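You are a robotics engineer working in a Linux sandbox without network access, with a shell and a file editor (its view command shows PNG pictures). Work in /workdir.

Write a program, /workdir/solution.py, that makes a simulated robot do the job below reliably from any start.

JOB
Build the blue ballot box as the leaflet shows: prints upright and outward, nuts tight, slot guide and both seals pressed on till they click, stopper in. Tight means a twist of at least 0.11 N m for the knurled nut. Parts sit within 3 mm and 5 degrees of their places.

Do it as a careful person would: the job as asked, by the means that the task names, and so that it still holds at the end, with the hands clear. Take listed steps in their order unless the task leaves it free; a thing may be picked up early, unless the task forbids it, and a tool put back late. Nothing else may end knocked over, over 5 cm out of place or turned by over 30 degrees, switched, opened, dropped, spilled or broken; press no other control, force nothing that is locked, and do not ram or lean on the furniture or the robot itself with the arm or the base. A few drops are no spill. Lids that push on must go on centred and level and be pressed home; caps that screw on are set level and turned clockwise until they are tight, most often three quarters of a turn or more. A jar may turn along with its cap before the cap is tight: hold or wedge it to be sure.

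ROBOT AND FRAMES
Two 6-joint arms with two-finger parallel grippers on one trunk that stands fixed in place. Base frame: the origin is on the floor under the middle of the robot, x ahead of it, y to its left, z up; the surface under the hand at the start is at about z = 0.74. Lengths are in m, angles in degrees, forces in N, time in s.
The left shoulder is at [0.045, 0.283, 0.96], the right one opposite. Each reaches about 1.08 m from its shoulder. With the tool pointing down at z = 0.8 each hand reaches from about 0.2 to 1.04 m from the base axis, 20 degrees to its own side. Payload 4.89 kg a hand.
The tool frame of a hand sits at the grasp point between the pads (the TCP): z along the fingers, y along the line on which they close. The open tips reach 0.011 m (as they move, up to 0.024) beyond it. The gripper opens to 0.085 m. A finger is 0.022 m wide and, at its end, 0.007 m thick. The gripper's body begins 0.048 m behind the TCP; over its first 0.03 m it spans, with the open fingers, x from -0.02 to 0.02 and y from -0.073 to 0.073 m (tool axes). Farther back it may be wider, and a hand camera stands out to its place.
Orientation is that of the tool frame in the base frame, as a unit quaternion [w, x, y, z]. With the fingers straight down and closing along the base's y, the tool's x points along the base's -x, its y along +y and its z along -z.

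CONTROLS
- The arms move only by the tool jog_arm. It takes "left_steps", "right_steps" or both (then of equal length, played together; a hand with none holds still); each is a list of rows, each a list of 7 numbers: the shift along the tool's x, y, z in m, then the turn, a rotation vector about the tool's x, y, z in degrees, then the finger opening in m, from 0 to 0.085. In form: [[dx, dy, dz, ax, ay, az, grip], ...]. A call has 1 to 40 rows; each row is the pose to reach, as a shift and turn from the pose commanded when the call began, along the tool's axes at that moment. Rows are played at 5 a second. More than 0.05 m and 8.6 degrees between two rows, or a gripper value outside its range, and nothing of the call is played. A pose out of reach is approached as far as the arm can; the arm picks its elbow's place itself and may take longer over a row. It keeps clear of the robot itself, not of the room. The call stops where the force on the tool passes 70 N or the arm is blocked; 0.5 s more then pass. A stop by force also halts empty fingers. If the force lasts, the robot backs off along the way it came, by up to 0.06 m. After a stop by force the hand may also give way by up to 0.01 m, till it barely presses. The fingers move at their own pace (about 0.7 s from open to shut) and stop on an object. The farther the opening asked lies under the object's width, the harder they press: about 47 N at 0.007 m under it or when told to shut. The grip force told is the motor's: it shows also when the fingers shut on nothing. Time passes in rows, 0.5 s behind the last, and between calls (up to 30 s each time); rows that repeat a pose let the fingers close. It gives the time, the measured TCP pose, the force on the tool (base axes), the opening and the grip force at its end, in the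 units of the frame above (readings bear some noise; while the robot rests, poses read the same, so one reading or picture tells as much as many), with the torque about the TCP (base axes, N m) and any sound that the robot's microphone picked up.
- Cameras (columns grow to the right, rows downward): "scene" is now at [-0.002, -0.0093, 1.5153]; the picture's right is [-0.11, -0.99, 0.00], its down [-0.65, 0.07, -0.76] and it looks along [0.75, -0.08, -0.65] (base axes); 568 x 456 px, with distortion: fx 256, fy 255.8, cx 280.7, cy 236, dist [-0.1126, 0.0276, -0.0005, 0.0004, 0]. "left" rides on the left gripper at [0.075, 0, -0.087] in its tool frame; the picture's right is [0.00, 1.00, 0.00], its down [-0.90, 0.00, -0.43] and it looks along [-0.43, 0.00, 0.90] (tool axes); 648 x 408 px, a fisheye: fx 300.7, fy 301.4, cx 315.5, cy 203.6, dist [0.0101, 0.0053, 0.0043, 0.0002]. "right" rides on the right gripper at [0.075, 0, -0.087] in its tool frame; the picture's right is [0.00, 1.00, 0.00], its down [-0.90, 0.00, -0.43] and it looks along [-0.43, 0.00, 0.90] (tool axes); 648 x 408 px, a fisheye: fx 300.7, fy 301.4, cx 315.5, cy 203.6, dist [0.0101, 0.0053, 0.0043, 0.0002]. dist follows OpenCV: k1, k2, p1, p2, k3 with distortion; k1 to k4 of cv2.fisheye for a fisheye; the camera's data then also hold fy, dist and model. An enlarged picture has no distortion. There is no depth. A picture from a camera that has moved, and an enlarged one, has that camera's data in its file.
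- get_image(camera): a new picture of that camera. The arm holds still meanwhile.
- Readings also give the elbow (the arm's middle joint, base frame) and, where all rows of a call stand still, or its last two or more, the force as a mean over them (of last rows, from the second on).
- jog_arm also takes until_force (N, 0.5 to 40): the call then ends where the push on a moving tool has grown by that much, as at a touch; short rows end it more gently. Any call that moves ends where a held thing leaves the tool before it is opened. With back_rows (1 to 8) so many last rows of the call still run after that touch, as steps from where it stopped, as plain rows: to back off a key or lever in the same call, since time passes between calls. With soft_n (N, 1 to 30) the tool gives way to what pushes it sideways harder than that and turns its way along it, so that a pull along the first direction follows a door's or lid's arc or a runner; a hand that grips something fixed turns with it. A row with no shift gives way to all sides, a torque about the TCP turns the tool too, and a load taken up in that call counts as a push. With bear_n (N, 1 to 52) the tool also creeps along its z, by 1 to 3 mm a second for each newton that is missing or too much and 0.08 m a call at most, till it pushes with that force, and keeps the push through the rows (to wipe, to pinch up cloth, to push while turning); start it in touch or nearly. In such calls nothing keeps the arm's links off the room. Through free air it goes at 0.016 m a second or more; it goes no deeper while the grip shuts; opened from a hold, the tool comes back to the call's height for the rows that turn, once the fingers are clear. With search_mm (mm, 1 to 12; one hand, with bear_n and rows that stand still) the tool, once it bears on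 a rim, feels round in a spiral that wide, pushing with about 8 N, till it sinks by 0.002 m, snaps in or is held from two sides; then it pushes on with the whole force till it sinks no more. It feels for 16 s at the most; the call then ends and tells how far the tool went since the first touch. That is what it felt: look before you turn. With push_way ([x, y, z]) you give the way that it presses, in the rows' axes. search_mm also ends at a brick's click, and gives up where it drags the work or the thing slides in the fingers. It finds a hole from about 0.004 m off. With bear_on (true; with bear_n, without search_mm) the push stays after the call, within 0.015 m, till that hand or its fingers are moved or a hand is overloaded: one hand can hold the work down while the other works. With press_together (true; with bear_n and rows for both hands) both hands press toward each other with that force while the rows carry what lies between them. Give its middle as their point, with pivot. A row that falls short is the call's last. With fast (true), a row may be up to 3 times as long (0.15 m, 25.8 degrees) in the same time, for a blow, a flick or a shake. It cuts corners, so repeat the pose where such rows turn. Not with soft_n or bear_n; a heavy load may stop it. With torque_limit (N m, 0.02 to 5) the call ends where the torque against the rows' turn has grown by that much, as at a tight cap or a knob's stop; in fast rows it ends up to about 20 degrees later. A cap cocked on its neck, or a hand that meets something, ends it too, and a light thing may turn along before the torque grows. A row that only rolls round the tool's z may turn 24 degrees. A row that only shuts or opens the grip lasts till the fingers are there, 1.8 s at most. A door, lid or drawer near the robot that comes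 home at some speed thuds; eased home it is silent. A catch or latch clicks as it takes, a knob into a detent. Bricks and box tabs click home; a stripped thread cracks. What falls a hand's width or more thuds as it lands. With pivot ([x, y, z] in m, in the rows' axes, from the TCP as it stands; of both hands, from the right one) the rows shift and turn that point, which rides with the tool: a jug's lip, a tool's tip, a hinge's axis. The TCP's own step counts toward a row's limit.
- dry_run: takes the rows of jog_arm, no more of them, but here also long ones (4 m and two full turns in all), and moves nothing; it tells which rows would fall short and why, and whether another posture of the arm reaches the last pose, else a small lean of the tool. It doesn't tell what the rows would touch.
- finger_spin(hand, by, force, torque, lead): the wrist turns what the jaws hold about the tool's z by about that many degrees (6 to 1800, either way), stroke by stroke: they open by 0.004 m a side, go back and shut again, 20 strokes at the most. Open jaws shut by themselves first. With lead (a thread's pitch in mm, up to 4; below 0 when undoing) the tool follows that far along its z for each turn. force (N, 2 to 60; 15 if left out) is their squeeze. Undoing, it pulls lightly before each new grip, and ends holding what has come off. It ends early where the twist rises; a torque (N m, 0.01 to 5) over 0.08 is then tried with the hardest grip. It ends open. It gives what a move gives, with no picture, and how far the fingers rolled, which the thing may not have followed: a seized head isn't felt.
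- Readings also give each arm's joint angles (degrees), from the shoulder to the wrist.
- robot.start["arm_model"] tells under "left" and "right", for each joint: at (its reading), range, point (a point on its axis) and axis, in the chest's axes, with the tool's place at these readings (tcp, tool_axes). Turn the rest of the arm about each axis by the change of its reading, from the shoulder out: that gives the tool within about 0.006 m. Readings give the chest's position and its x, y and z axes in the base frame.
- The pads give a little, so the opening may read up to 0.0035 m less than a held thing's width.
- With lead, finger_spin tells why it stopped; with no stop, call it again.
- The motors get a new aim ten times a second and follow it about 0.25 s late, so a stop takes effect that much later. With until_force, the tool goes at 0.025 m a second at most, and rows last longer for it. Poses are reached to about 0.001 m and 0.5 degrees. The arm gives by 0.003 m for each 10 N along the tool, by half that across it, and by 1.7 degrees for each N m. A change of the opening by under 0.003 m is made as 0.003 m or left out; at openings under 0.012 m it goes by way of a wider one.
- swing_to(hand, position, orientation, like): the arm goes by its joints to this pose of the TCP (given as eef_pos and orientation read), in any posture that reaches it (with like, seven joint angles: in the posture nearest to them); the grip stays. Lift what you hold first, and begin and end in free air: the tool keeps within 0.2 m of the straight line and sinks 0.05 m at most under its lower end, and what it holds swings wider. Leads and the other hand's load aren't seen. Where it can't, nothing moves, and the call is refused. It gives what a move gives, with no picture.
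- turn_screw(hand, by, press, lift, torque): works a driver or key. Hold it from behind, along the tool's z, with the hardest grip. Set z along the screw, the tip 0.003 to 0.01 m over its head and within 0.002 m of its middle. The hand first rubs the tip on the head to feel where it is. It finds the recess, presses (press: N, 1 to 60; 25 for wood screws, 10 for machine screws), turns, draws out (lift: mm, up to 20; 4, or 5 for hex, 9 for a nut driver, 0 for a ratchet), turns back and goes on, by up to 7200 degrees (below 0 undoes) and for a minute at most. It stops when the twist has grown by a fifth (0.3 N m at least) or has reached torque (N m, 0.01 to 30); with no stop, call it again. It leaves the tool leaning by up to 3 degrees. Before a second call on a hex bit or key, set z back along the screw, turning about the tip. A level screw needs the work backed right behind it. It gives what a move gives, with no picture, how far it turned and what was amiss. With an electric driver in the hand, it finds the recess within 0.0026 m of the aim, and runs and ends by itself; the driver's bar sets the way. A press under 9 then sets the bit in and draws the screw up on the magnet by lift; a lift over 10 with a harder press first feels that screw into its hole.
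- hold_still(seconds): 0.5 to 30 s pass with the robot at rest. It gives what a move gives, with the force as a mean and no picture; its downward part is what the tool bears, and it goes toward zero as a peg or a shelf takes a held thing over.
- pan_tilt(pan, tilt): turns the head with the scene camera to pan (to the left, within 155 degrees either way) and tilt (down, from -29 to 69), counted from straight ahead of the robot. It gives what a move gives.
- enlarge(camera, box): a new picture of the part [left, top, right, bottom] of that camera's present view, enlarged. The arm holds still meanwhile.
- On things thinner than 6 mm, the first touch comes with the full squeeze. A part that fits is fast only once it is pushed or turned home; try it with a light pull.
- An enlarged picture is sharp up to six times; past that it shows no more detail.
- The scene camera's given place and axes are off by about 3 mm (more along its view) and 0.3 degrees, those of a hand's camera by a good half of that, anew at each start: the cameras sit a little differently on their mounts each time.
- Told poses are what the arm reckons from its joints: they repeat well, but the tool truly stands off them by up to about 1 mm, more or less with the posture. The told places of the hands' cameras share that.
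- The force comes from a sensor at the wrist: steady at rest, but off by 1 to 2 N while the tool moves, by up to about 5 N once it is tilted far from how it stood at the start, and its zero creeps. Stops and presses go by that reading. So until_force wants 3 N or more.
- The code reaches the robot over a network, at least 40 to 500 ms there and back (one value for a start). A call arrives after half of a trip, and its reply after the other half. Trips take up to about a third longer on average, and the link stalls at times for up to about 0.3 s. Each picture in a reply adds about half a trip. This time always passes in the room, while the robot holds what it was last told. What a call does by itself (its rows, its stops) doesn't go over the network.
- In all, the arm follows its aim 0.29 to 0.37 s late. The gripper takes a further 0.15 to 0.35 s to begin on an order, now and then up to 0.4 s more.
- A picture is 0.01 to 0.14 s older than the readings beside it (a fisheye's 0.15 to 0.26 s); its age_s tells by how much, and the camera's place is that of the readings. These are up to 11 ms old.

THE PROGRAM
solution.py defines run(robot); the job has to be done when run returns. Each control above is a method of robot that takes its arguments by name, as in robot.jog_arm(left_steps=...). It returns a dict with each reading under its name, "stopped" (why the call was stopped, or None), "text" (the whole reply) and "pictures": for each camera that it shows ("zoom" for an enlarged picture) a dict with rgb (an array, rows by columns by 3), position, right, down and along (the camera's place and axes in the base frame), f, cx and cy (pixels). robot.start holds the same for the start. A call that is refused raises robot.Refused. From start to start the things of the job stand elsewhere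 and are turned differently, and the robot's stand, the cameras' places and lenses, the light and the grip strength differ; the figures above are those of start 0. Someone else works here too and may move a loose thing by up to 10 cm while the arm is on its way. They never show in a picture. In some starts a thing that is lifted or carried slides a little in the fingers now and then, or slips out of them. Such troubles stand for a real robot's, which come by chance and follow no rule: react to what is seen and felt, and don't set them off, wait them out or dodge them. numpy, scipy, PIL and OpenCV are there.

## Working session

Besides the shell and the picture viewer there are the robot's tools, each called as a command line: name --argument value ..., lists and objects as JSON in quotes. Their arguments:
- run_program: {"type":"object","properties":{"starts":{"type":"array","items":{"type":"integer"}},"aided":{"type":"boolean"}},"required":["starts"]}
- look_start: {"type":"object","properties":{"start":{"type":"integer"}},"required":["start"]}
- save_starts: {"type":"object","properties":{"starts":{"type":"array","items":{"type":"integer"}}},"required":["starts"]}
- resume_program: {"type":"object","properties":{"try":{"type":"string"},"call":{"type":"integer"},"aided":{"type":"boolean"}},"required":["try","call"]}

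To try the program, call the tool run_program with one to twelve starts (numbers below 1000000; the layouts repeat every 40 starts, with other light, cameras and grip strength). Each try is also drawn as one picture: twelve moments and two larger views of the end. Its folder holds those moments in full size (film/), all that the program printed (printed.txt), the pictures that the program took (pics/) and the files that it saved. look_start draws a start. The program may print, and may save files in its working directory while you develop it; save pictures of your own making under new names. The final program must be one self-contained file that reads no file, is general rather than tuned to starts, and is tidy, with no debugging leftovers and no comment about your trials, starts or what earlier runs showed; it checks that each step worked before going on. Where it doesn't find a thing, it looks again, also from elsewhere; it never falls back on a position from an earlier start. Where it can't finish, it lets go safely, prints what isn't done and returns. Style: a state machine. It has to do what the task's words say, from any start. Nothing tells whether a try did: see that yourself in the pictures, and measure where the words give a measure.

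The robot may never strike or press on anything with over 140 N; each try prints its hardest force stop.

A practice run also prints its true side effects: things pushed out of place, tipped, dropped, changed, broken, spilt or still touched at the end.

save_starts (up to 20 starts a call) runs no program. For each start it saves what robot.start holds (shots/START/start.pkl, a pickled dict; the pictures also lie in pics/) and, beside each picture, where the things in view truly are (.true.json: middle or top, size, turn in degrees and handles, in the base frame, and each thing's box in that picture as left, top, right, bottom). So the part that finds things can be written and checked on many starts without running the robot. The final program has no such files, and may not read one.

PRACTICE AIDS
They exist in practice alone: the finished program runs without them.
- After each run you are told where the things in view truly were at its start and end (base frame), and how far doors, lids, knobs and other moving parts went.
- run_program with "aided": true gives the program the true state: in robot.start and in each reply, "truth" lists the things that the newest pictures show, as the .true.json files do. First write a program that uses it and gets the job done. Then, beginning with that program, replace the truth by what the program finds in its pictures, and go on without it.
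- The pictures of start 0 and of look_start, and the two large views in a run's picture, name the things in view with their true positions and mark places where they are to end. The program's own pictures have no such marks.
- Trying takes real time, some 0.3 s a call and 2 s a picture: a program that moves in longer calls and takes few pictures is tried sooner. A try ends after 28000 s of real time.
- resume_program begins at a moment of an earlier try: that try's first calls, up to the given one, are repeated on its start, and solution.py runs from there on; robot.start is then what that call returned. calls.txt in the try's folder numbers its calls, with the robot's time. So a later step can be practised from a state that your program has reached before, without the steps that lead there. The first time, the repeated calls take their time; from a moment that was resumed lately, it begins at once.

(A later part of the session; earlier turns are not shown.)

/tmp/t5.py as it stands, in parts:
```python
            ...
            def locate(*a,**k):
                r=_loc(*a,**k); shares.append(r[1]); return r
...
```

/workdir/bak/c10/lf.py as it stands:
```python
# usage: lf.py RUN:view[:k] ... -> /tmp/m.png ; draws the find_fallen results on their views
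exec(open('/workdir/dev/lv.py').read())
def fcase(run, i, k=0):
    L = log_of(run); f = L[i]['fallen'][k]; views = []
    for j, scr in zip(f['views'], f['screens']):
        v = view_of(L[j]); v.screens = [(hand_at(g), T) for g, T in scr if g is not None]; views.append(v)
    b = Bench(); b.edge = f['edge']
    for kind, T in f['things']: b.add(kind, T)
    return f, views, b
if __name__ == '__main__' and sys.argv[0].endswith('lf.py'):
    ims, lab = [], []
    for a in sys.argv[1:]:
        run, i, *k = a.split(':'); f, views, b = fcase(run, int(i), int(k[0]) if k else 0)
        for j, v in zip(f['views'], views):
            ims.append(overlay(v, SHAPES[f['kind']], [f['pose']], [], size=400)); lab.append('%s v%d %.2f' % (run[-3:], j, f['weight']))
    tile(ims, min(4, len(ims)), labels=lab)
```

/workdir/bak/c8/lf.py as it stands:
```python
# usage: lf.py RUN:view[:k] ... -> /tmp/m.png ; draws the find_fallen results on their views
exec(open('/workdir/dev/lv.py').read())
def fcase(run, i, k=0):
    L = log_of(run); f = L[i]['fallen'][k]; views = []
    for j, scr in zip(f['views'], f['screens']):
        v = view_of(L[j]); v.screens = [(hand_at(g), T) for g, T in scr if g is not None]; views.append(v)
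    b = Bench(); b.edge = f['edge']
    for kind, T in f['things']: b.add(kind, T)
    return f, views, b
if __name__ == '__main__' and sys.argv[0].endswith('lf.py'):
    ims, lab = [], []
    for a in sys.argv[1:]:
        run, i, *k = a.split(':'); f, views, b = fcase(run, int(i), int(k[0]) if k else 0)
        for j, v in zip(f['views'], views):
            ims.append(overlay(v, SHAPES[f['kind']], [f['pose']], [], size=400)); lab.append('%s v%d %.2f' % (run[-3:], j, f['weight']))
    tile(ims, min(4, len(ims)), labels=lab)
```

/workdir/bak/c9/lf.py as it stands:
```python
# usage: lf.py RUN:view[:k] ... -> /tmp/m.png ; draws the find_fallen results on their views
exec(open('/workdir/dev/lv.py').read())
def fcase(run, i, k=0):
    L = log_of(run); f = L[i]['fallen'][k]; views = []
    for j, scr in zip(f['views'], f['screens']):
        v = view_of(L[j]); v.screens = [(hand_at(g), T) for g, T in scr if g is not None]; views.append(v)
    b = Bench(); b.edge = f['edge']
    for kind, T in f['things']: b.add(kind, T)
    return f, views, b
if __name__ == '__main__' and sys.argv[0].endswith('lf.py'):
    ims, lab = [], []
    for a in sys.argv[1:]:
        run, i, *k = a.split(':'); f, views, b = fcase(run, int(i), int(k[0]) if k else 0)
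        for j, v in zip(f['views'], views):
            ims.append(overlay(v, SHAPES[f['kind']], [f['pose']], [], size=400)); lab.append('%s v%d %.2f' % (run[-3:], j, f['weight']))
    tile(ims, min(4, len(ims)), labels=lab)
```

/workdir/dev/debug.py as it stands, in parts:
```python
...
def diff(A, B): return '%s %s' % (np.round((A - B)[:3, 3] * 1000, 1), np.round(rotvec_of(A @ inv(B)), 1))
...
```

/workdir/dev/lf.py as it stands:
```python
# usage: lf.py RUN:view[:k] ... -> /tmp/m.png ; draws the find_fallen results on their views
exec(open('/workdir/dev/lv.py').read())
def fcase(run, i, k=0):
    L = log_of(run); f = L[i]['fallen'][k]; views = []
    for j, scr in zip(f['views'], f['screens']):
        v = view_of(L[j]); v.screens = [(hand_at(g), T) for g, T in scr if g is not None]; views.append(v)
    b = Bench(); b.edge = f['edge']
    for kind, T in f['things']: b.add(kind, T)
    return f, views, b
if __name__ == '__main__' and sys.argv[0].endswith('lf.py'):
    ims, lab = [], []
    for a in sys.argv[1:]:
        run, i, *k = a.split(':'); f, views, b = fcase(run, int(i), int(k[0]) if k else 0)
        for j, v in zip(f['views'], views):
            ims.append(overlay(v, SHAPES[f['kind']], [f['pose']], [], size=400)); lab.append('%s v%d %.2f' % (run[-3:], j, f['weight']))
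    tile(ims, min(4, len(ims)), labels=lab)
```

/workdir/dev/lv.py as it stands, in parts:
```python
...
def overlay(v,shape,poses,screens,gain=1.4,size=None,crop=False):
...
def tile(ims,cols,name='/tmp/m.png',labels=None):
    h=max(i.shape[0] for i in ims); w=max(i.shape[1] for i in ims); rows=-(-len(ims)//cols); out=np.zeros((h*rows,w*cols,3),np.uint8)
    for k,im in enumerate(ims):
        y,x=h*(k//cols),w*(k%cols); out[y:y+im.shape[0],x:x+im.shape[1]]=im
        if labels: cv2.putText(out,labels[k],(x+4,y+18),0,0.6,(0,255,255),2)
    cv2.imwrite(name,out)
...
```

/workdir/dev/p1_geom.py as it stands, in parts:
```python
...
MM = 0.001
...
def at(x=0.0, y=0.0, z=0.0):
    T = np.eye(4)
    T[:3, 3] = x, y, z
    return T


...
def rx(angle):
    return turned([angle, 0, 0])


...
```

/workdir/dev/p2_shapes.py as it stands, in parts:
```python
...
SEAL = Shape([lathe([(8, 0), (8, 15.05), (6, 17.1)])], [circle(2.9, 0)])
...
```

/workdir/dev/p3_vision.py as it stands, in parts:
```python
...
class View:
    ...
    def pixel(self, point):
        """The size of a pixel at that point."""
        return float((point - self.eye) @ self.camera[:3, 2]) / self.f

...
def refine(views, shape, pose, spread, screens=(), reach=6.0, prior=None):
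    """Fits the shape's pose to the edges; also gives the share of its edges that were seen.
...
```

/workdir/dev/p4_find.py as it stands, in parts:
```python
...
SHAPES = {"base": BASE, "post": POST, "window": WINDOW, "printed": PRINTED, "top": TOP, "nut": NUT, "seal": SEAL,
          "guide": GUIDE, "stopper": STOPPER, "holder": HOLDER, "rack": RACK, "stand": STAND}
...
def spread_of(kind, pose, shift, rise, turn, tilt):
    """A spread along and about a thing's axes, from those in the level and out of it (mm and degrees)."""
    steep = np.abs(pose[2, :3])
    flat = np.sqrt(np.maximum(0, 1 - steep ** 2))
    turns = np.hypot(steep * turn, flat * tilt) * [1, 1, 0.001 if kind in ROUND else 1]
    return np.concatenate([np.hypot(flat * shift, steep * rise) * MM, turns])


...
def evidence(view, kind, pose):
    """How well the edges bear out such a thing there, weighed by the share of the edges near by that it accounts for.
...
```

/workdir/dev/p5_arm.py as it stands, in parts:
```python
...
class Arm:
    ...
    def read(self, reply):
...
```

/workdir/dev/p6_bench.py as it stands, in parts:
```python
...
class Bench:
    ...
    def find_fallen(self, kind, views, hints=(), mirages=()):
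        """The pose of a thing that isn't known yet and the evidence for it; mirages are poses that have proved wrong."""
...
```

```bash
cd /workdir; export OMP_NUM_THREADS=1; python3 dev/lf.py 049_start5025:144 049_start5025:145 049_start5022:154 049_start5022:155 049_start5022:156 049_start5022:153 049_start5028:155 2>&1 | tail -3; cat dev/p4_find.py
```

```text
    L = log_of(run); f = L[i]['fallen'][k]; views = []
                         ~~~~^^^^^^^^^^
KeyError: 'fallen'


# ---------------------------------------------------------------- finding things

MAP_CORNER, MAP_SIZE = np.array([0.54, -0.85]), (580, 1250)
TINTS = {"blue": ((-2.0, 0.45), (-0.1, 3.0)), "yellow": ((-0.15, -4.0), (0.29, -0.41)),
         "red": ((0.42, -0.35), (3.0, 0.6)), "wood": ((0.1, -0.52), (0.42, -0.12)),
         "teal": ((-0.8, 0.0), (-0.13, 0.42)), "pale": ((-0.1, -0.06), (0.1, 0.25)),
         "table": ((-0.08, -0.08), (0.08, 0.08))}
RESTING = np.array([2 * MM, 2 * MM, 0.4 * MM, 0.15, 0.15, 1.5])
RACK_SLOTS = [at(0, y * MM, 8 * MM) for y in (-54, -18, 18, 54)]
RACK_PANELS = ["window", "window", "printed", "printed"]
SHAPES = {"base": BASE, "post": POST, "window": WINDOW, "printed": PRINTED, "top": TOP, "nut": NUT, "seal": SEAL,
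          "guide": GUIDE, "stopper": STOPPER, "holder": HOLDER, "rack": RACK, "stand": STAND}


def from_above(view, image, height):
    """The image as a map of the level that high over the table, at 1 mm a pixel."""
    middle = view.on_level(view.centre, TABLE + height)
    square = middle + 0.05 * np.array([(i, j, 0) for i, j in SIGNS])
    cells = (square[:, :2] - MAP_CORNER) / MM
    warp = cv2.getPerspectiveTransform(np.float32(view.project(square)), np.float32(cells))
    return cv2.warpPerspective(np.float32(image), warp, MAP_SIZE)


def tinted(view, name):
    """Where the picture has that tint against the table's, and where it is bright enough to tell."""
    logs = np.log(view.smooth + 2)
    ratios, light = logs[..., ::2] - logs[..., 1:2], view.smooth.max(2)
    plain = (norm(ratios - [0.11, -0.18]) < 0.15) & (light > 60)
    if not plain.any():
        return plain, plain
    ratios -= np.median(ratios[plain], 0)
    clear = light > (0.42 if name == "red" else 0.3) * np.median(light[plain])
    return clear & (ratios > TINTS[name][0]).all(2) & (ratios < TINTS[name][1]).all(2), clear


def table_edge(views):
    """How far ahead the table begins."""
    votes = sum(from_above(view, np.dstack([tinted(view, "table")[0], view.rgb[..., 0] >= 0]), 0.0) for view in views)
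    plain, seen = votes.sum(0).T
    return MAP_CORNER[0] + np.argmax(plain > 0.5 * seen + 1) * MM


def patches(views, name, height, lengths, widths):
    """Table poses, x along their length, of the patches that have that tint and size (mm)."""
    votes = sum(from_above(view, np.dstack(tinted(view, name)), height) for view in views)
    mask = cv2.morphologyEx(np.uint8(votes[..., 0] > 0.4 * votes[..., 1] + 0.05), cv2.MORPH_OPEN, np.ones((3, 3)))
    poses = []
    for contour in cv2.findContours(mask, cv2.RETR_EXTERNAL, cv2.CHAIN_APPROX_SIMPLE)[0]:
        middle, size, angle = cv2.minAreaRect(contour)
        if lengths[0] < max(size) < lengths[1] and widths[0] < min(size) < widths[1]:
            poses.append(at(*(MAP_CORNER + np.multiply(middle, MM)), TABLE) @ rz(angle + 90 * (size[1] > size[0])))
    return poses


def bores(views, height, screens):
    """Places of small dark holes with a brighter ring all round, that high over the table and not part of a screen."""
    ring, places = cv2.circle(np.zeros((11, 11), np.uint8), (5, 5), 5, 1), []
    for view in views:
        grey = from_above(view, view.smooth.mean(2), height)
        darkness = (cv2.erode(grey, ring) - cv2.blur(grey, (3, 3))) / (cv2.dilate(grey, ring) + 20)
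        for cell in np.argwhere((darkness > 0.22) & (darkness == cv2.dilate(darkness, np.ones((15, 15))))):
            place = at(*(MAP_CORNER + cell[::-1] * MM), TABLE)
            hole = apply(place, [[0, 0, height], [0, 0, height - 12 * MM]])
            if not hidden(hole, view.eye, screens).any() and all(apart(place, other) > 2 * MM for other in places):
                places.append(place)
    return places


def facing(views, shape, pose, count=2):
    """The views that show most of the shape, the best first."""
    def merit(view):
        uv = view.project(apply(pose, shape.corners))
        return view.inside(uv, 10).mean() - 0.3 * norm(uv.mean(0) - view.centre) / view.size[0]
    ranked = sorted(views, key=merit, reverse=True)[:count]
    return ranked[:1] + [view for view in ranked[1:] if merit(view) > 0.6]


def overlap(view, shape, pose, tint):
    """How well the shape's silhouette agrees with the patch of that tint round it, from 0 to 1."""
    drawn = view.silhouette(shape.solids, pose)
    near = cv2.distanceTransform(1 - drawn, cv2.DIST_L2, 3) < 0.012 / view.pixel(pose[:3, 3])
    patch = tinted(view, tint)[0] & near
    return (patch & drawn).sum() / max(1, (patch | drawn).sum())


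def best_fit(views, shape, guesses, screens=(), tint=None):
    """The best of the fits from these pairs of pose and spread, with its share."""
    def merit(fit):
        return fit[1] + (3 * overlap(facing(views, shape, fit[0])[0], shape, fit[0], tint) if tint else 0)
    return max((locate(facing(views, shape, pose), shape, pose, spread, screens) for pose, spread in guesses), key=merit)


def stopper_guesses(T):
    """It may stand on the table or in its stand, or lie on either side."""
    standing = [(T @ at(z=z * MM), RESTING * [1, 1, 1.5, 6, 10, 1]) for z in (1, 7)]
    lying = [(T @ at(z=9 * MM) @ rx(s * 90) @ at(z=-14 * MM), RESTING * [1, 0.4, 5, 20, 10, 0.1]) for s in (-1, 1)]
    return standing + lying


def candidates(kind, views, screens):
    """For each place where such a thing may be, the poses and spreads worth fitting."""
    if kind in ("base", "top"):
        return [[(T @ rz(turn), RESTING) for turn in (0, 180)[:1 + (kind == "top")]]
                for T in patches(views, "blue", 8 * MM, (190, 250), (140, 195))]
    if kind == "guide":
        return [[(T, RESTING)] for T in patches(views, "yellow", 16 * MM, (90, 130), (15, 45))]
    if kind == "stopper":
        return [stopper_guesses(T) for T in patches(views, "red", 16 * MM, (75, 125), (8, 45))]
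    if kind == "seal":
        return [[(T, RESTING)] for T in patches(views, "red", 12 * MM, (10, 30), (9, 24))]
    if kind == "stand":
        return [[(T, RESTING * [2, 2, 1, 1, 1, 2])] for T in patches(views, "wood", 10 * MM, (95, 140), (22, 58))]
    if kind == "nut":
        return [[(T, RESTING * [0.5, 0.5, 1, 1, 1, 0.01])] for T in bores(views, 14 * MM, screens)]
    if kind == "post":
        return [[(T @ at(z=10 * MM), RESTING * [0.5, 0.5, 1, 2, 2, 15])] for T in bores(views, 120 * MM, screens)]
    wide = RESTING * [8, 8, 1, 1, 1, 5]
    by_foot = [[(T @ rz(turn) @ at(y=y * MM), wide) for turn in range(0, 360, 90) for y in (0, 40)]
               for T in patches(views, "wood", 8 * MM, (135, 215), (60, 215))]
    by_windows = [[(T @ rz(turn) @ at(y=36 * MM), wide) for turn in (0, 180)]
                  for view in views for T in patches([view], "teal", 70 * MM, (90, 170), (25, 140))]
    return by_foot + by_windows


FULL_RACK = Shape(RACK.solids + [SHAPES[kind].moved(slot).solids[0] for slot, kind in zip(RACK_SLOTS, RACK_PANELS)])


def find(kind, views, screens, edge):
    """The poses of all such things in the views, each with the share of its edges seen, the best first."""
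    shape = FULL_RACK if kind == "rack" else SHAPES[kind]
    places = [guesses for guesses in candidates(kind, views, screens) if guesses[0][0][0, 3] > edge + 6 * MM]
    tint = "red" if kind == "stopper" else None
    fits = sorted((best_fit(views, shape, guesses, screens, tint) for guesses in places), key=lambda fit: -fit[1])
    return [fit for k, fit in enumerate(fits) if all(apart(fit[0], other[0]) > 12 * MM for other in fits[:k])]


# ---------------------------------------------------------------- finding what has fallen

ROUND = ("nut", "seal")
PANELS = ("window", "printed")
LOOKS = {**SHAPES, "nut": KNURLED}
TINT_OF = {"seal": "red", "stopper": "red", "guide": "yellow"}
FACES = {"window": ("teal", 0.45), "printed": ("pale", 0.7)}
LEANING = [rx(90), rx(70), rx(45), rx(15), rx(90) @ rz(90) @ rx(-20)]
ATTITUDES = {"post": [ry(0), ry(90), ry(82)], "nut": [ry(0), ry(59), ry(90), ry(180)], "seal": [ry(0), ry(90), ry(180)],
             "guide": [rx(0), rx(47), rx(90), rx(180), ry(90)], "stopper": [rx(0), rx(61), rx(102), rx(180)],
             "top": [rx(0), rx(20), rx(45)], "window": LEANING, "printed": LEANING}


def resting(shape, attitude):
    """The pose in which the shape rests in that attitude, with its middle over the origin."""
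    return at(*-apply(attitude, shape.middle)[:2], -apply(attitude, shape.points)[:, 2].min()) @ attitude


def spread_of(kind, pose, shift, rise, turn, tilt):
    """A spread along and about a thing's axes, from those in the level and out of it (mm and degrees)."""
    steep = np.abs(pose[2, :3])
    flat = np.sqrt(np.maximum(0, 1 - steep ** 2))
    turns = np.hypot(steep * turn, flat * tilt) * [1, 1, 0.001 if kind in ROUND else 1]
    return np.concatenate([np.hypot(flat * shift, steep * rise) * MM, turns])


def sweep(views, kind, ground, count):
    """The likeliest poses of such a thing, in each attitude at each of the best few places, and their pitch in pixels."""
    shape, view = LOOKS[kind], views[0]
    size = norm(shape.high - shape.low)
    pitch = np.clip(size / 25, 2 * MM, 7 * MM)
    middle = view.on_level(view.size / 2, TABLE)
    line = np.arange(-0.22, 0.22, pitch)
    places = ground(kind, middle[:2] + np.stack(np.meshgrid(line, line), -1).reshape(-1, 2))
    pixel = view.pixel(middle)
    window = (int(size / pixel),) * 2
    bends = cv2.blur(norm(view.edge_field(1)), window) - norm(cv2.blur(view.edge_field(1), window))
    places = places[np.all([each.inside(each.project(places)) for each in views], 0)]
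    places = places[bends[tuple(np.int32(view.project(places))[:, ::-1].T)] > 0.7 * pixel / size]
    if not len(places):
        return [], pitch / pixel
    shifts = np.zeros((len(places) + 1, 4, 4))
    shifts[:, :3, 3] = places = np.insert(places, (len(places) + 1) // 2, places.mean(0), 0)
    tables = []
    for attitude in ATTITUDES[kind]:
        plumb = abs(attitude[2, 2]) > 0.99
        period = 1 if plumb and kind in ROUND else 180 if plumb else 360
        poses = [rz(yaw) @ resting(shape, attitude) for yaw in np.arange(0, period, np.degrees(2 * pitch / size))]
        scores = [sum(rank(each, shape, T + shifts, (), pitch / pixel / 2, 70) for each in views) for T in poses]
        tables.append((poses, np.array(scores)))
    best, guesses = np.max([scores.max(0) for _, scores in tables], 0), []
    while len(guesses) < count * len(tables) and best.max() > 0:
        near = norm(places - places[best.argmax()]) < max(0.012, size / 5)
        for poses, scores in tables:
            turn, place = np.unravel_index(np.where(near, scores, -9).argmax(), scores.shape)
            guesses.append(at(*places[place]) @ poses[turn])
        best[near] = 0
    return guesses, pitch / pixel


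def evidence(view, kind, pose):
    """How well the edges bear out such a thing there, weighed by the share of the edges near by that it accounts for.

    A lying post counts for less, since any straight edge looks a little like one; a panel's face has to have its tint.
    """
    shape, pixel = LOOKS[kind], view.pixel(pose[:3, 3])
    length = 5 * len(outline(view, shape, pose, ())[0]) * pixel / norm(shape.high - shape.low)
    away = cv2.distanceTransform(1 - view.silhouette(shape.solids, pose), cv2.DIST_L2, 3)
    edges = norm(view.edge_field(1)) ** 2
    own = edges[away < 2 + MM / pixel].sum() / (edges[away < 8 * MM / pixel].sum() + 1)
    weight = 1 / 3 if kind == "post" and abs(pose[2, 2]) < 0.9 else 1.0
    if kind in FACES:
        (tint, enough), face = FACES[kind], (away == 0) * view.heeded
        weight = min(1.0, (tinted(view, tint)[0] * face).sum() / (face.sum() + 1) / enough) ** 3
    return weight * own ** 2 * length * (rank(view, shape, pose[None], (), 0.35 * MM / pixel)[0] - 0.15)


def in_slot(kind, views, slots, screens):
    """The pose of a panel that stands about as in one of these poses, or hangs aslant in such a slot's mouth; or None."""
    snug, loose = [4 * MM, 0.8 * MM, 0.5 * MM, 2.0, 0.2, 0.8], [4 * MM, MM, 3 * MM, 4.0, 1.0, 1.5]
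    for change, spread, enough in [(rx(0), snug, 0.58)] + [(site(z=19) @ rx(lean), loose, 0.68) for lean in (22, -22)]:
        fits = [locate(views[k:] + views[:k], SHAPES[kind], pose @ change, spread, screens, 1)
                for pose in slots for k in range(len(views))]
        pose, share = max(fits, key=lambda fit: fit[1], default=(None, 0.0))
        if share > enough:
            return pose
    return None


def fallen(kind, views, ground, hints):
    """The pose of such a thing, however it lies, and the evidence for it; hints are poses to try besides."""
    shape = SHAPES[kind]

    def weighed(pose, spread, reach, weight):
        pose, share = refine(views, shape, pose, spread, (), reach)
        return pose, weight * share * np.mean([evidence(view, kind, pose) for view in views])

    def fit(pose, reach):
        loose = spread_of(kind, pose, 5, 5 if len(views) > 1 else 2, 8, 8)
        propped = anneal(views, LOOKS[kind], pose, loose, 0.3 * reach)
        return max(weighed(pose, spread_of(kind, pose, 3, 0.4, 8, 0.15), reach, 1.0),
                   weighed(propped, loose, 0.3 * reach, 0.85), key=lambda fit: fit[1])

    guesses, pitch = sweep(views, kind, ground, 4 if len(views) == 1 else 1)
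    guesses += [locate(views, shape, T, spread_of(kind, T, 2, 1.5, 10, 1), (), 2)[0] for T in hints]
    best = max((fit(pose, 1.2 * pitch) for pose in guesses), key=lambda fit: fit[1], default=None)
    if best is None:
        return None, 0.0
    turns = (rz(0), rz(180)) if kind == "top" else (rx(0), rx(180), ry(180))
    twins = [best[0] @ at(*shape.middle) @ turn @ at(*-shape.middle) for turn in turns]
    return max([best] + [fit(pose, 0.6 * pitch) for pose in twins], key=lambda fit: fit[1])
```

```bash
cd /workdir; export OMP_NUM_THREADS=1; python3 dev/lf.py 049_start5025:144 049_start5025:145 049_start5022:154 049_start5022:155 049_start5022:156 049_start5022:157 049_start5028:155 2>&1 | tail -3; ls runs/049_start5022 runs/049_start5022/film
```

```text
runs/049_start5022:
calls.txt
cp.pkl
film
film.png
log00.pkl
log01.pkl
log02.pkl
log03.pkl
log04.pkl
log05.pkl
pics
printed.txt
solution.py
texts.txt
trace.txt

runs/049_start5022/film:
00_0s.png
01_68s.png
02_111s.png
03_173s.png
04_270s.png
05_379s.png
06_584s.png
07_815s.png
08_1064s.png
09_1246s.png
10_1463s.png
11_1626s.png
```

View /tmp/m.png

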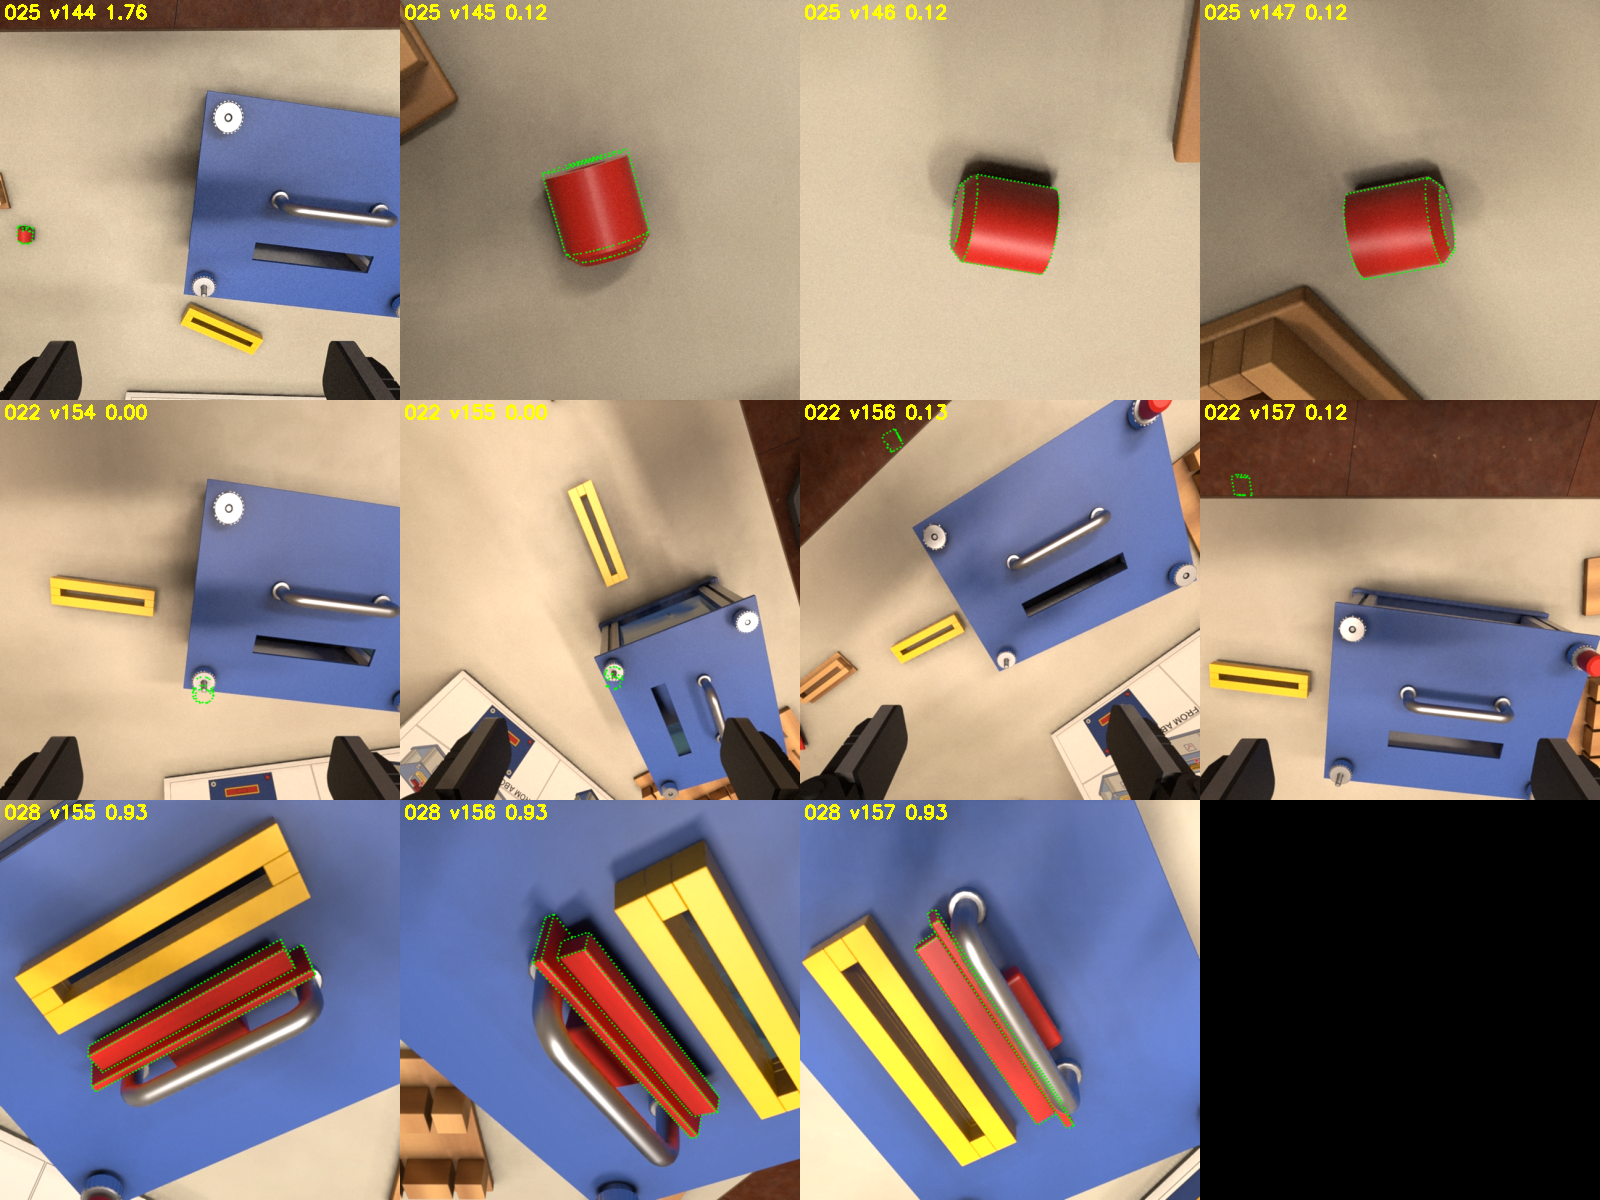

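```bash
cd /workdir; export OMP_NUM_THREADS=1; cat > /tmp/a.py <<'E'
import sys; sys.argv=['x']; exec(open('/workdir/dev/lf.py').read())
f,views,b=fcase('049_start5025',145)
print(f['pose'])
ims=[]
P=f['pose']; Q=P@at(*SEAL.middle)@rx(180)@at(*-SEAL.middle)
for T in (P,Q):
    for v in views:
        p,s=locate([v],SEAL,T,spread_of('seal',T,3,0.4,8,0.15))
        print(diff(p,T),round(s,2),round(evidence(v,'seal',p),2))
    p,s=refine(views,SEAL,T,spread_of('seal',T,3,2,8,0.15),(),25)
    print('all',diff(p,T),round(s,2),[round(evidence(v,'seal',p),2) for v in views])
    ims+=[overlay(v,SEAL,[p],[],size=500,crop=True) for v in views]
tile(ims,3)
print([v.pixel(P[:3,3]) for v in views], [v.eye for v in views])
E
python3 /tmp/a.py
```

```text
[[-0.0002  0.2489  0.9685  0.8293]
 [ 0.      0.9685 -0.2489 -0.5276]
 [-1.     -0.     -0.0002  0.7485]
 [ 0.      0.      0.      1.    ]]
[ 0.8 -0.5 -0.7] [0.  0.  0.1] 0.74 1.02
[-0.   0.6 -0.5] [0.  0.1 0.2] 0.96 0.44
[-0.3 -0.4 -1. ] [ 0.   0.1 -0.1] 0.94 0.47
all [ 0.   0.3 -0.2] [ 0.   0.  -0.1] 0.63 [np.float64(0.02), np.float64(0.44), np.float64(0.43)]
[-1.1  0.1 -0.7] [0.  0.  0.2] 0.7 0.4
[-0.5 -3.3  0. ] [0.  0.  1.5] 0.48 0.36
[-2.1  0.3 -0.8] [-0.  -0.1  0.3] 0.61 0.22
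all [-0.1  0.3 -0.2] [-0. -0. -0.] 0.38 [np.float64(-0.02), np.float64(0.18), np.float64(0.19)]
[0.00011141259593566905, 0.00011414160390831084, 0.00011408746774876532] [array([ 0.8236, -0.5211,  0.9437]), array([ 0.8369, -0.6737,  0.882 ]), array([ 0.9101, -0.4052,  0.881 ])]
```

View /tmp/m.png

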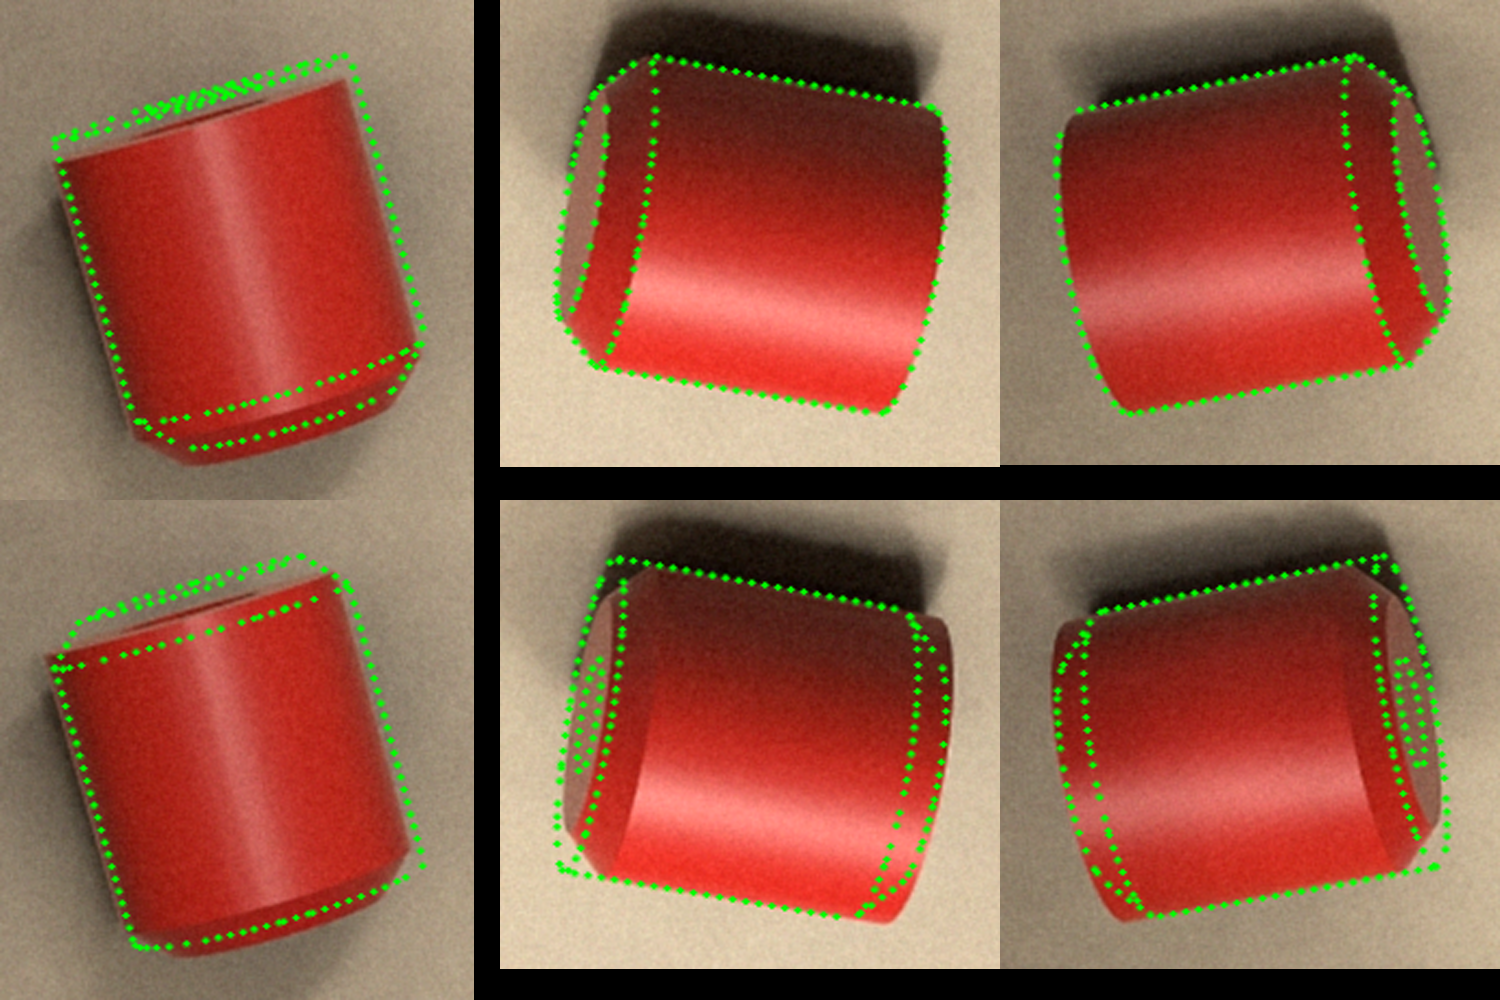

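```bash
cd /workdir; export OMP_NUM_THREADS=1; cat dev/evalfall.py | head -40; cat dev/ef.sh; grep -E "fallen [a-z]+ \['v[0-9]+', " runs/0[34]*/trace.txt | awk '{print}' | sed -E 's/runs\/([0-9_a-z]+)\/trace.txt: *[0-9]+ +[0-9.]+ +fallen/\1/' | awk '{for(i=1;i<=NF;i++) if($i=="hints") w=$(i+2); print $2, w}' | sort | awk '{a[$1]=a[$1]" "$2} END{for(k in a) print k, a[k]}'
```

```text
exec(open('/workdir/dev/dr.py').read())
import os
prefix,kinds,part=sys.argv[1],sys.argv[2].split(','),int(sys.argv[3]) if len(sys.argv)>3 else -1
out=[]
for i,d in enumerate(d for d in drops(prefix) if d['kind'] in kinds):
    if part>=0 and i%2!=part: continue
    t=d['true']; views=[view_of(log_of(d['run'])[k]) for k in d['views']]; t0=time.process_time()
    if not views: continue
    P,sh=d['bench'].find_fallen(d['kind'],views[:int(os.environ.get('NV',1))])
    c=apply(P,SHAPES[d['kind']].middle) if P is not None else np.zeros(3)
    old=any(norm(c-o)<0.012 for o in d['others'])
    lab='%s %s %.2f %d'%(d['run'][9:],d['kind'][:4],sh,lean_of(P) if P is not None else -1)
    print(d['run'][9:],d['kind'],'v',d['views'][0],'merit %.2f'%sh,'lean %.0f'%(lean_of(P) if P is not None else -1),'true',(t['tilt'],np.round((c-t['centre'])*1000).astype(int).tolist()) if t else None,'OLD' if old else '', 'cpu %.0f'%(time.process_time()-t0),flush=True)
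    if P is not None:
        try: out.append((d['kind'],lab,overlay(views[0],SHAPES[d['kind']],[P],(),size=170,crop=True)))
        except Exception as e: pass
pickle.dump(out,open('/tmp/ef%d.pkl'%part,'wb'))
#!/bin/sh
cd /workdir; export OMP_NUM_THREADS=1
python3 dev/evalfall.py $1 $2 0 > /tmp/e0.txt 2>&1 &  python3 dev/evalfall.py $1 $2 1 > /tmp/e1.txt 2>&1; wait
sort /tmp/e0.txt /tmp/e1.txt -k2,2 -k1,1 > /tmp/e.txt
python3 - <<'X'
exec(open('/workdir/dev/lv.py').read())
o=sorted(sum([pickle.load(open('/tmp/ef%d.pkl'%k,'rb')) for k in (0,1)],[]),key=lambda x:x[:2])
tile([x[2] for x in o],10,labels=[x[1] for x in o])
X
window  0.35 0.41 0.49 0.57 0.57 0.58 0.60 0.60 0.61 0.62 0.64 0.64 0.66 0.68 0.69 0.71 0.75 0.75 0.79 0.86 0.91 0.91 0.96 1.01 1.02 1.03 1.06 1.06 1.12 1.13 1.29 1.43 1.58 1.60 1.64 1.80
printed  -0.00 -0.00 0.00 0.02 0.02 0.03 0.04 0.04 0.04 0.04 0.05 0.05 0.05 0.05 0.05 0.05 0.06 0.06 0.06 0.06 0.06 0.07 0.07 0.07 0.07 0.07 0.08 0.09 0.09 0.09 0.10 0.10 0.10 0.11 0.11 0.11 0.11 0.11 0.12 0.12 0.13 0.13 0.14 0.14 0.14 0.14 0.15 0.16 0.17 0.17 0.18 0.18 0.20 0.21 0.21 0.22 0.22 0.23 0.23 0.24 0.24 0.24 0.25 0.26 0.27 0.27 0.27 0.29 0.29 0.29 0.29 0.30 0.30 0.30 0.31 0.31 0.31 0.31 0.31 0.31 0.32 0.33 0.34 0.35 0.35 0.35 0.35 0.35 0.35 0.37 0.38 0.38 0.40 0.40 0.40 0.41 0.41 0.42 0.45 0.46 0.48 0.49 0.51 0.56 0.69 0.76 0.80 0.83 0.91 1.08 1.35
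guide  1.77 1.90 3.03
nut  -0.00 -0.00 -0.00 -0.00 -0.00 -0.00 -0.00 -0.00 -0.00 -0.00 -0.00 -0.00 -0.00 -0.00 -0.00 -0.01 -0.01 -0.01 -0.01 -0.01 -0.01 -0.01 -0.02 -0.02 -0.02 -0.02 -0.03 0.00 0.00 0.00 0.00 0.00 0.00 0.00 0.00 0.00 0.01 0.01 0.02 0.02 0.02 0.03 0.03 0.03 0.04 0.04 0.05 0.05 0.06 0.06 0.07 0.29 0.29 0.30 0.36 0.39 0.42 0.43 0.44 0.46 0.48 0.48 0.49 0.50 0.54 0.54 0.54 0.55 0.55 0.55 0.55 0.56 0.57 0.57 0.58 0.59 0.59 0.60 0.61 0.61 0.61 0.65 0.65 0.65 0.65 0.66 0.66 0.67 0.68 0.68 0.73 0.74 0.74 0.83
stopper  0.60 0.62 0.68 0.87 0.91 0.93 0.94 0.98 1.05 1.15 1.15 1.18 1.21 1.22 1.32 1.40 1.41 1.46 1.47 1.48 1.59 1.60 1.61
top  0.99 1.06 1.10 1.14 1.18 1.72 1.82 2.15 2.22 2.35 2.39 2.42 2.46 2.59
seal  0.08 0.12 0.28 0.28 0.31 0.31 0.33 0.33 0.33 0.33 0.34 0.36 0.37 0.38 0.41 0.42 0.43 0.50 0.51 0.51 0.52 0.54 0.55 0.62 0.64 0.71 0.73 0.74 0.77 0.79 0.79 0.89 0.91
post  -0.00 -0.01 0.01 0.01 0.01 0.01 0.02 0.02 0.02 0.03 0.07 0.08 0.08 0.11 0.22 0.40 0.42 0.49 0.50 0.52 0.59 0.60 0.85 0.94 0.99 1.09 1.11 1.31 1.58 1.63 1.67 1.69 1.83 1.83 1.96
```

```bash
cd /workdir; export OMP_NUM_THREADS=1; cat > /tmp/a.py <<'E'
import sys; part=int(sys.argv[1]); sys.argv=['x']; exec(open('/workdir/dev/lf.py').read())
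import glob,re,os
out=[]
def fallen(kind, views, ground, hints):
    P=hints[0]; ws=[]
    for v in views:
        p,s=locate([v],SHAPES[kind],P,[0.6*MM]*3+[0.1]*3,(),1); ws.append(s*evidence(v,kind,p))
    return P,np.mean(ws)
for j,tr in enumerate(sorted(glob.glob('runs/0[34]*/trace.txt'))):
    if j%2!=part: continue
    run=tr.split('/')[1]
    ms=re.findall(r"fallen (seal|nut|post) \['v(\d+)', ",open(tr).read())
    if not ms or not os.path.exists('runs/%s/log00.pkl'%run): continue
    for kind,i in ms:
        try:
            f,views,b=fcase(run,int(i))
            if f['pose'] is None: continue
            print(kind,'%.2f %.2f'%(f['weight'],b.find_fallen(kind,views,[f['pose']])[1]),run,i,flush=True)
        except Exception as e: print('ERR',run,i,e)
E
python3 /tmp/a.py 0 > /tmp/e0.txt 2>&1 & python3 /tmp/a.py 1 > /tmp/e1.txt 2>&1; wait; sort -k1,1 -k2,2n /tmp/e0.txt /tmp/e1.txt | awk '{printf "%s %s>%s; ", substr($1,1,1),$2,$3} END{print ""}'; awk '$2<0.25 && $3>0.14' /tmp/e0.txt /tmp/e1.txt
```

```text
n -0.03>-0.04; n -0.02>-0.02; n -0.02>-0.03; n -0.02>-0.03; n -0.02>-0.04; n -0.01>-0.01; n -0.01>-0.01; n -0.01>-0.01; n -0.01>-0.01; n -0.01>-0.01; n -0.01>-0.01; n -0.01>-0.02; n -0.00>-0.00; n -0.00>-0.00; n -0.00>-0.00; n -0.00>-0.00; n -0.00>-0.00; n -0.00>-0.00; n -0.00>-0.01; n -0.00>-0.01; n -0.00>0.00; n -0.00>0.00; n -0.00>0.00; n -0.00>0.00; n -0.00>0.01; n -0.00>0.01; n -0.00>0.02; n 0.00>0.00; n 0.00>0.00; n 0.00>0.01; n 0.00>0.01; n 0.00>0.01; n 0.00>0.01; n 0.00>0.02; n 0.00>0.03; n 0.00>0.03; n 0.01>0.03; n 0.01>0.07; n 0.02>0.03; n 0.02>0.07; n 0.02>0.09; n 0.03>0.02; n 0.03>0.04; n 0.03>0.05; n 0.04>0.09; n 0.04>0.14; n 0.05>0.15; n 0.05>0.16; n 0.06>0.08; n 0.06>0.12; n 0.07>0.14; n 0.29>0.48; n 0.29>0.54; n 0.30>0.47; n 0.36>0.50; n 0.39>0.54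; n 0.42>0.86; n 0.43>0.45; n 0.44>0.47; n 0.46>0.92; n 0.48>0.59; n 0.48>0.61; n 0.49>0.63; n 0.50>0.62; n 0.54>0.80; n 0.54>0.84; n 0.54>0.85; n 0.55>0.61; n 0.55>0.64; n 0.55>0.84; n 0.55>0.91; n 0.56>0.93; n 0.57>0.80; n 0.57>0.81; n 0.58>0.85; n 0.59>0.81; n 0.59>0.85; n 0.60>0.77; n 0.61>0.82; n 0.61>0.85; n 0.61>0.86; n 0.65>0.85; n 0.65>0.91; n 0.65>0.92; n 0.65>1.03; n 0.66>0.89; n 0.66>0.92; n 0.67>0.92; n 0.68>0.89; n 0.68>1.02; n 0.73>1.01; n 0.74>0.93; n 0.74>1.00; n 0.83>0.96; p -0.01>-0.02; p -0.00>0.01; p 0.01>0.01; p 0.01>0.02; p 0.01>0.04; p 0.01>0.05; p 0.02>0.01; p 0.02>0.05; p 0.02>0.06; p 0.03>0.05; p 0.07>0.12; p 0.08>0.06; p 0.08>0.11; p 0.11>0.23; p 0.22>0.40; p 0.40>0.49; p 0.42>0.63; p 0.50>0.89; p 0.59>0.85; p 0.60>0.62; p 0.85>1.07; p 0.94>1.47; p 0.99>0.98; p 1.09>1.14; p 1.11>1.36; p 1.58>1.97; p 1.63>1.82; p 1.67>1.82; p 1.83>1.99; p 1.83>2.33; p 1.96>2.03; s 0.08>0.12; s 0.12>0.56; s 0.28>0.62; s 0.28>1.09; s 0.31>0.61; s 0.31>0.98; s 0.33>0.62; s 0.33>0.64; s 0.33>0.70; s 0.33>0.94; s 0.34>0.60; s 0.36>0.96; s 0.37>0.64; s 0.38>0.73; s 0.41>0.90; s 0.42>0.76; s 0.43>0.79; s 0.50>0.94; s 0.51>0.93; s 0.51>1.15; s 0.52>0.94; s 0.54>0.78; s 0.55>1.22; s 0.62>0.91; s 0.64>0.97; s 0.71>1.28; s 0.73>1.22; s 0.74>0.97; s 0.77>1.18; s 0.79>1.25; s 0.79>1.28; s 0.89>1.23; s 0.91>1.17; 
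post 0.11 0.23 049_start5001 46
seal 0.12 0.56 049_start5025 145
nut 0.05 0.15 036_start3012 114
nut 0.05 0.16 036_start3016 131
post 0.22 0.40 049_start5022 26
```

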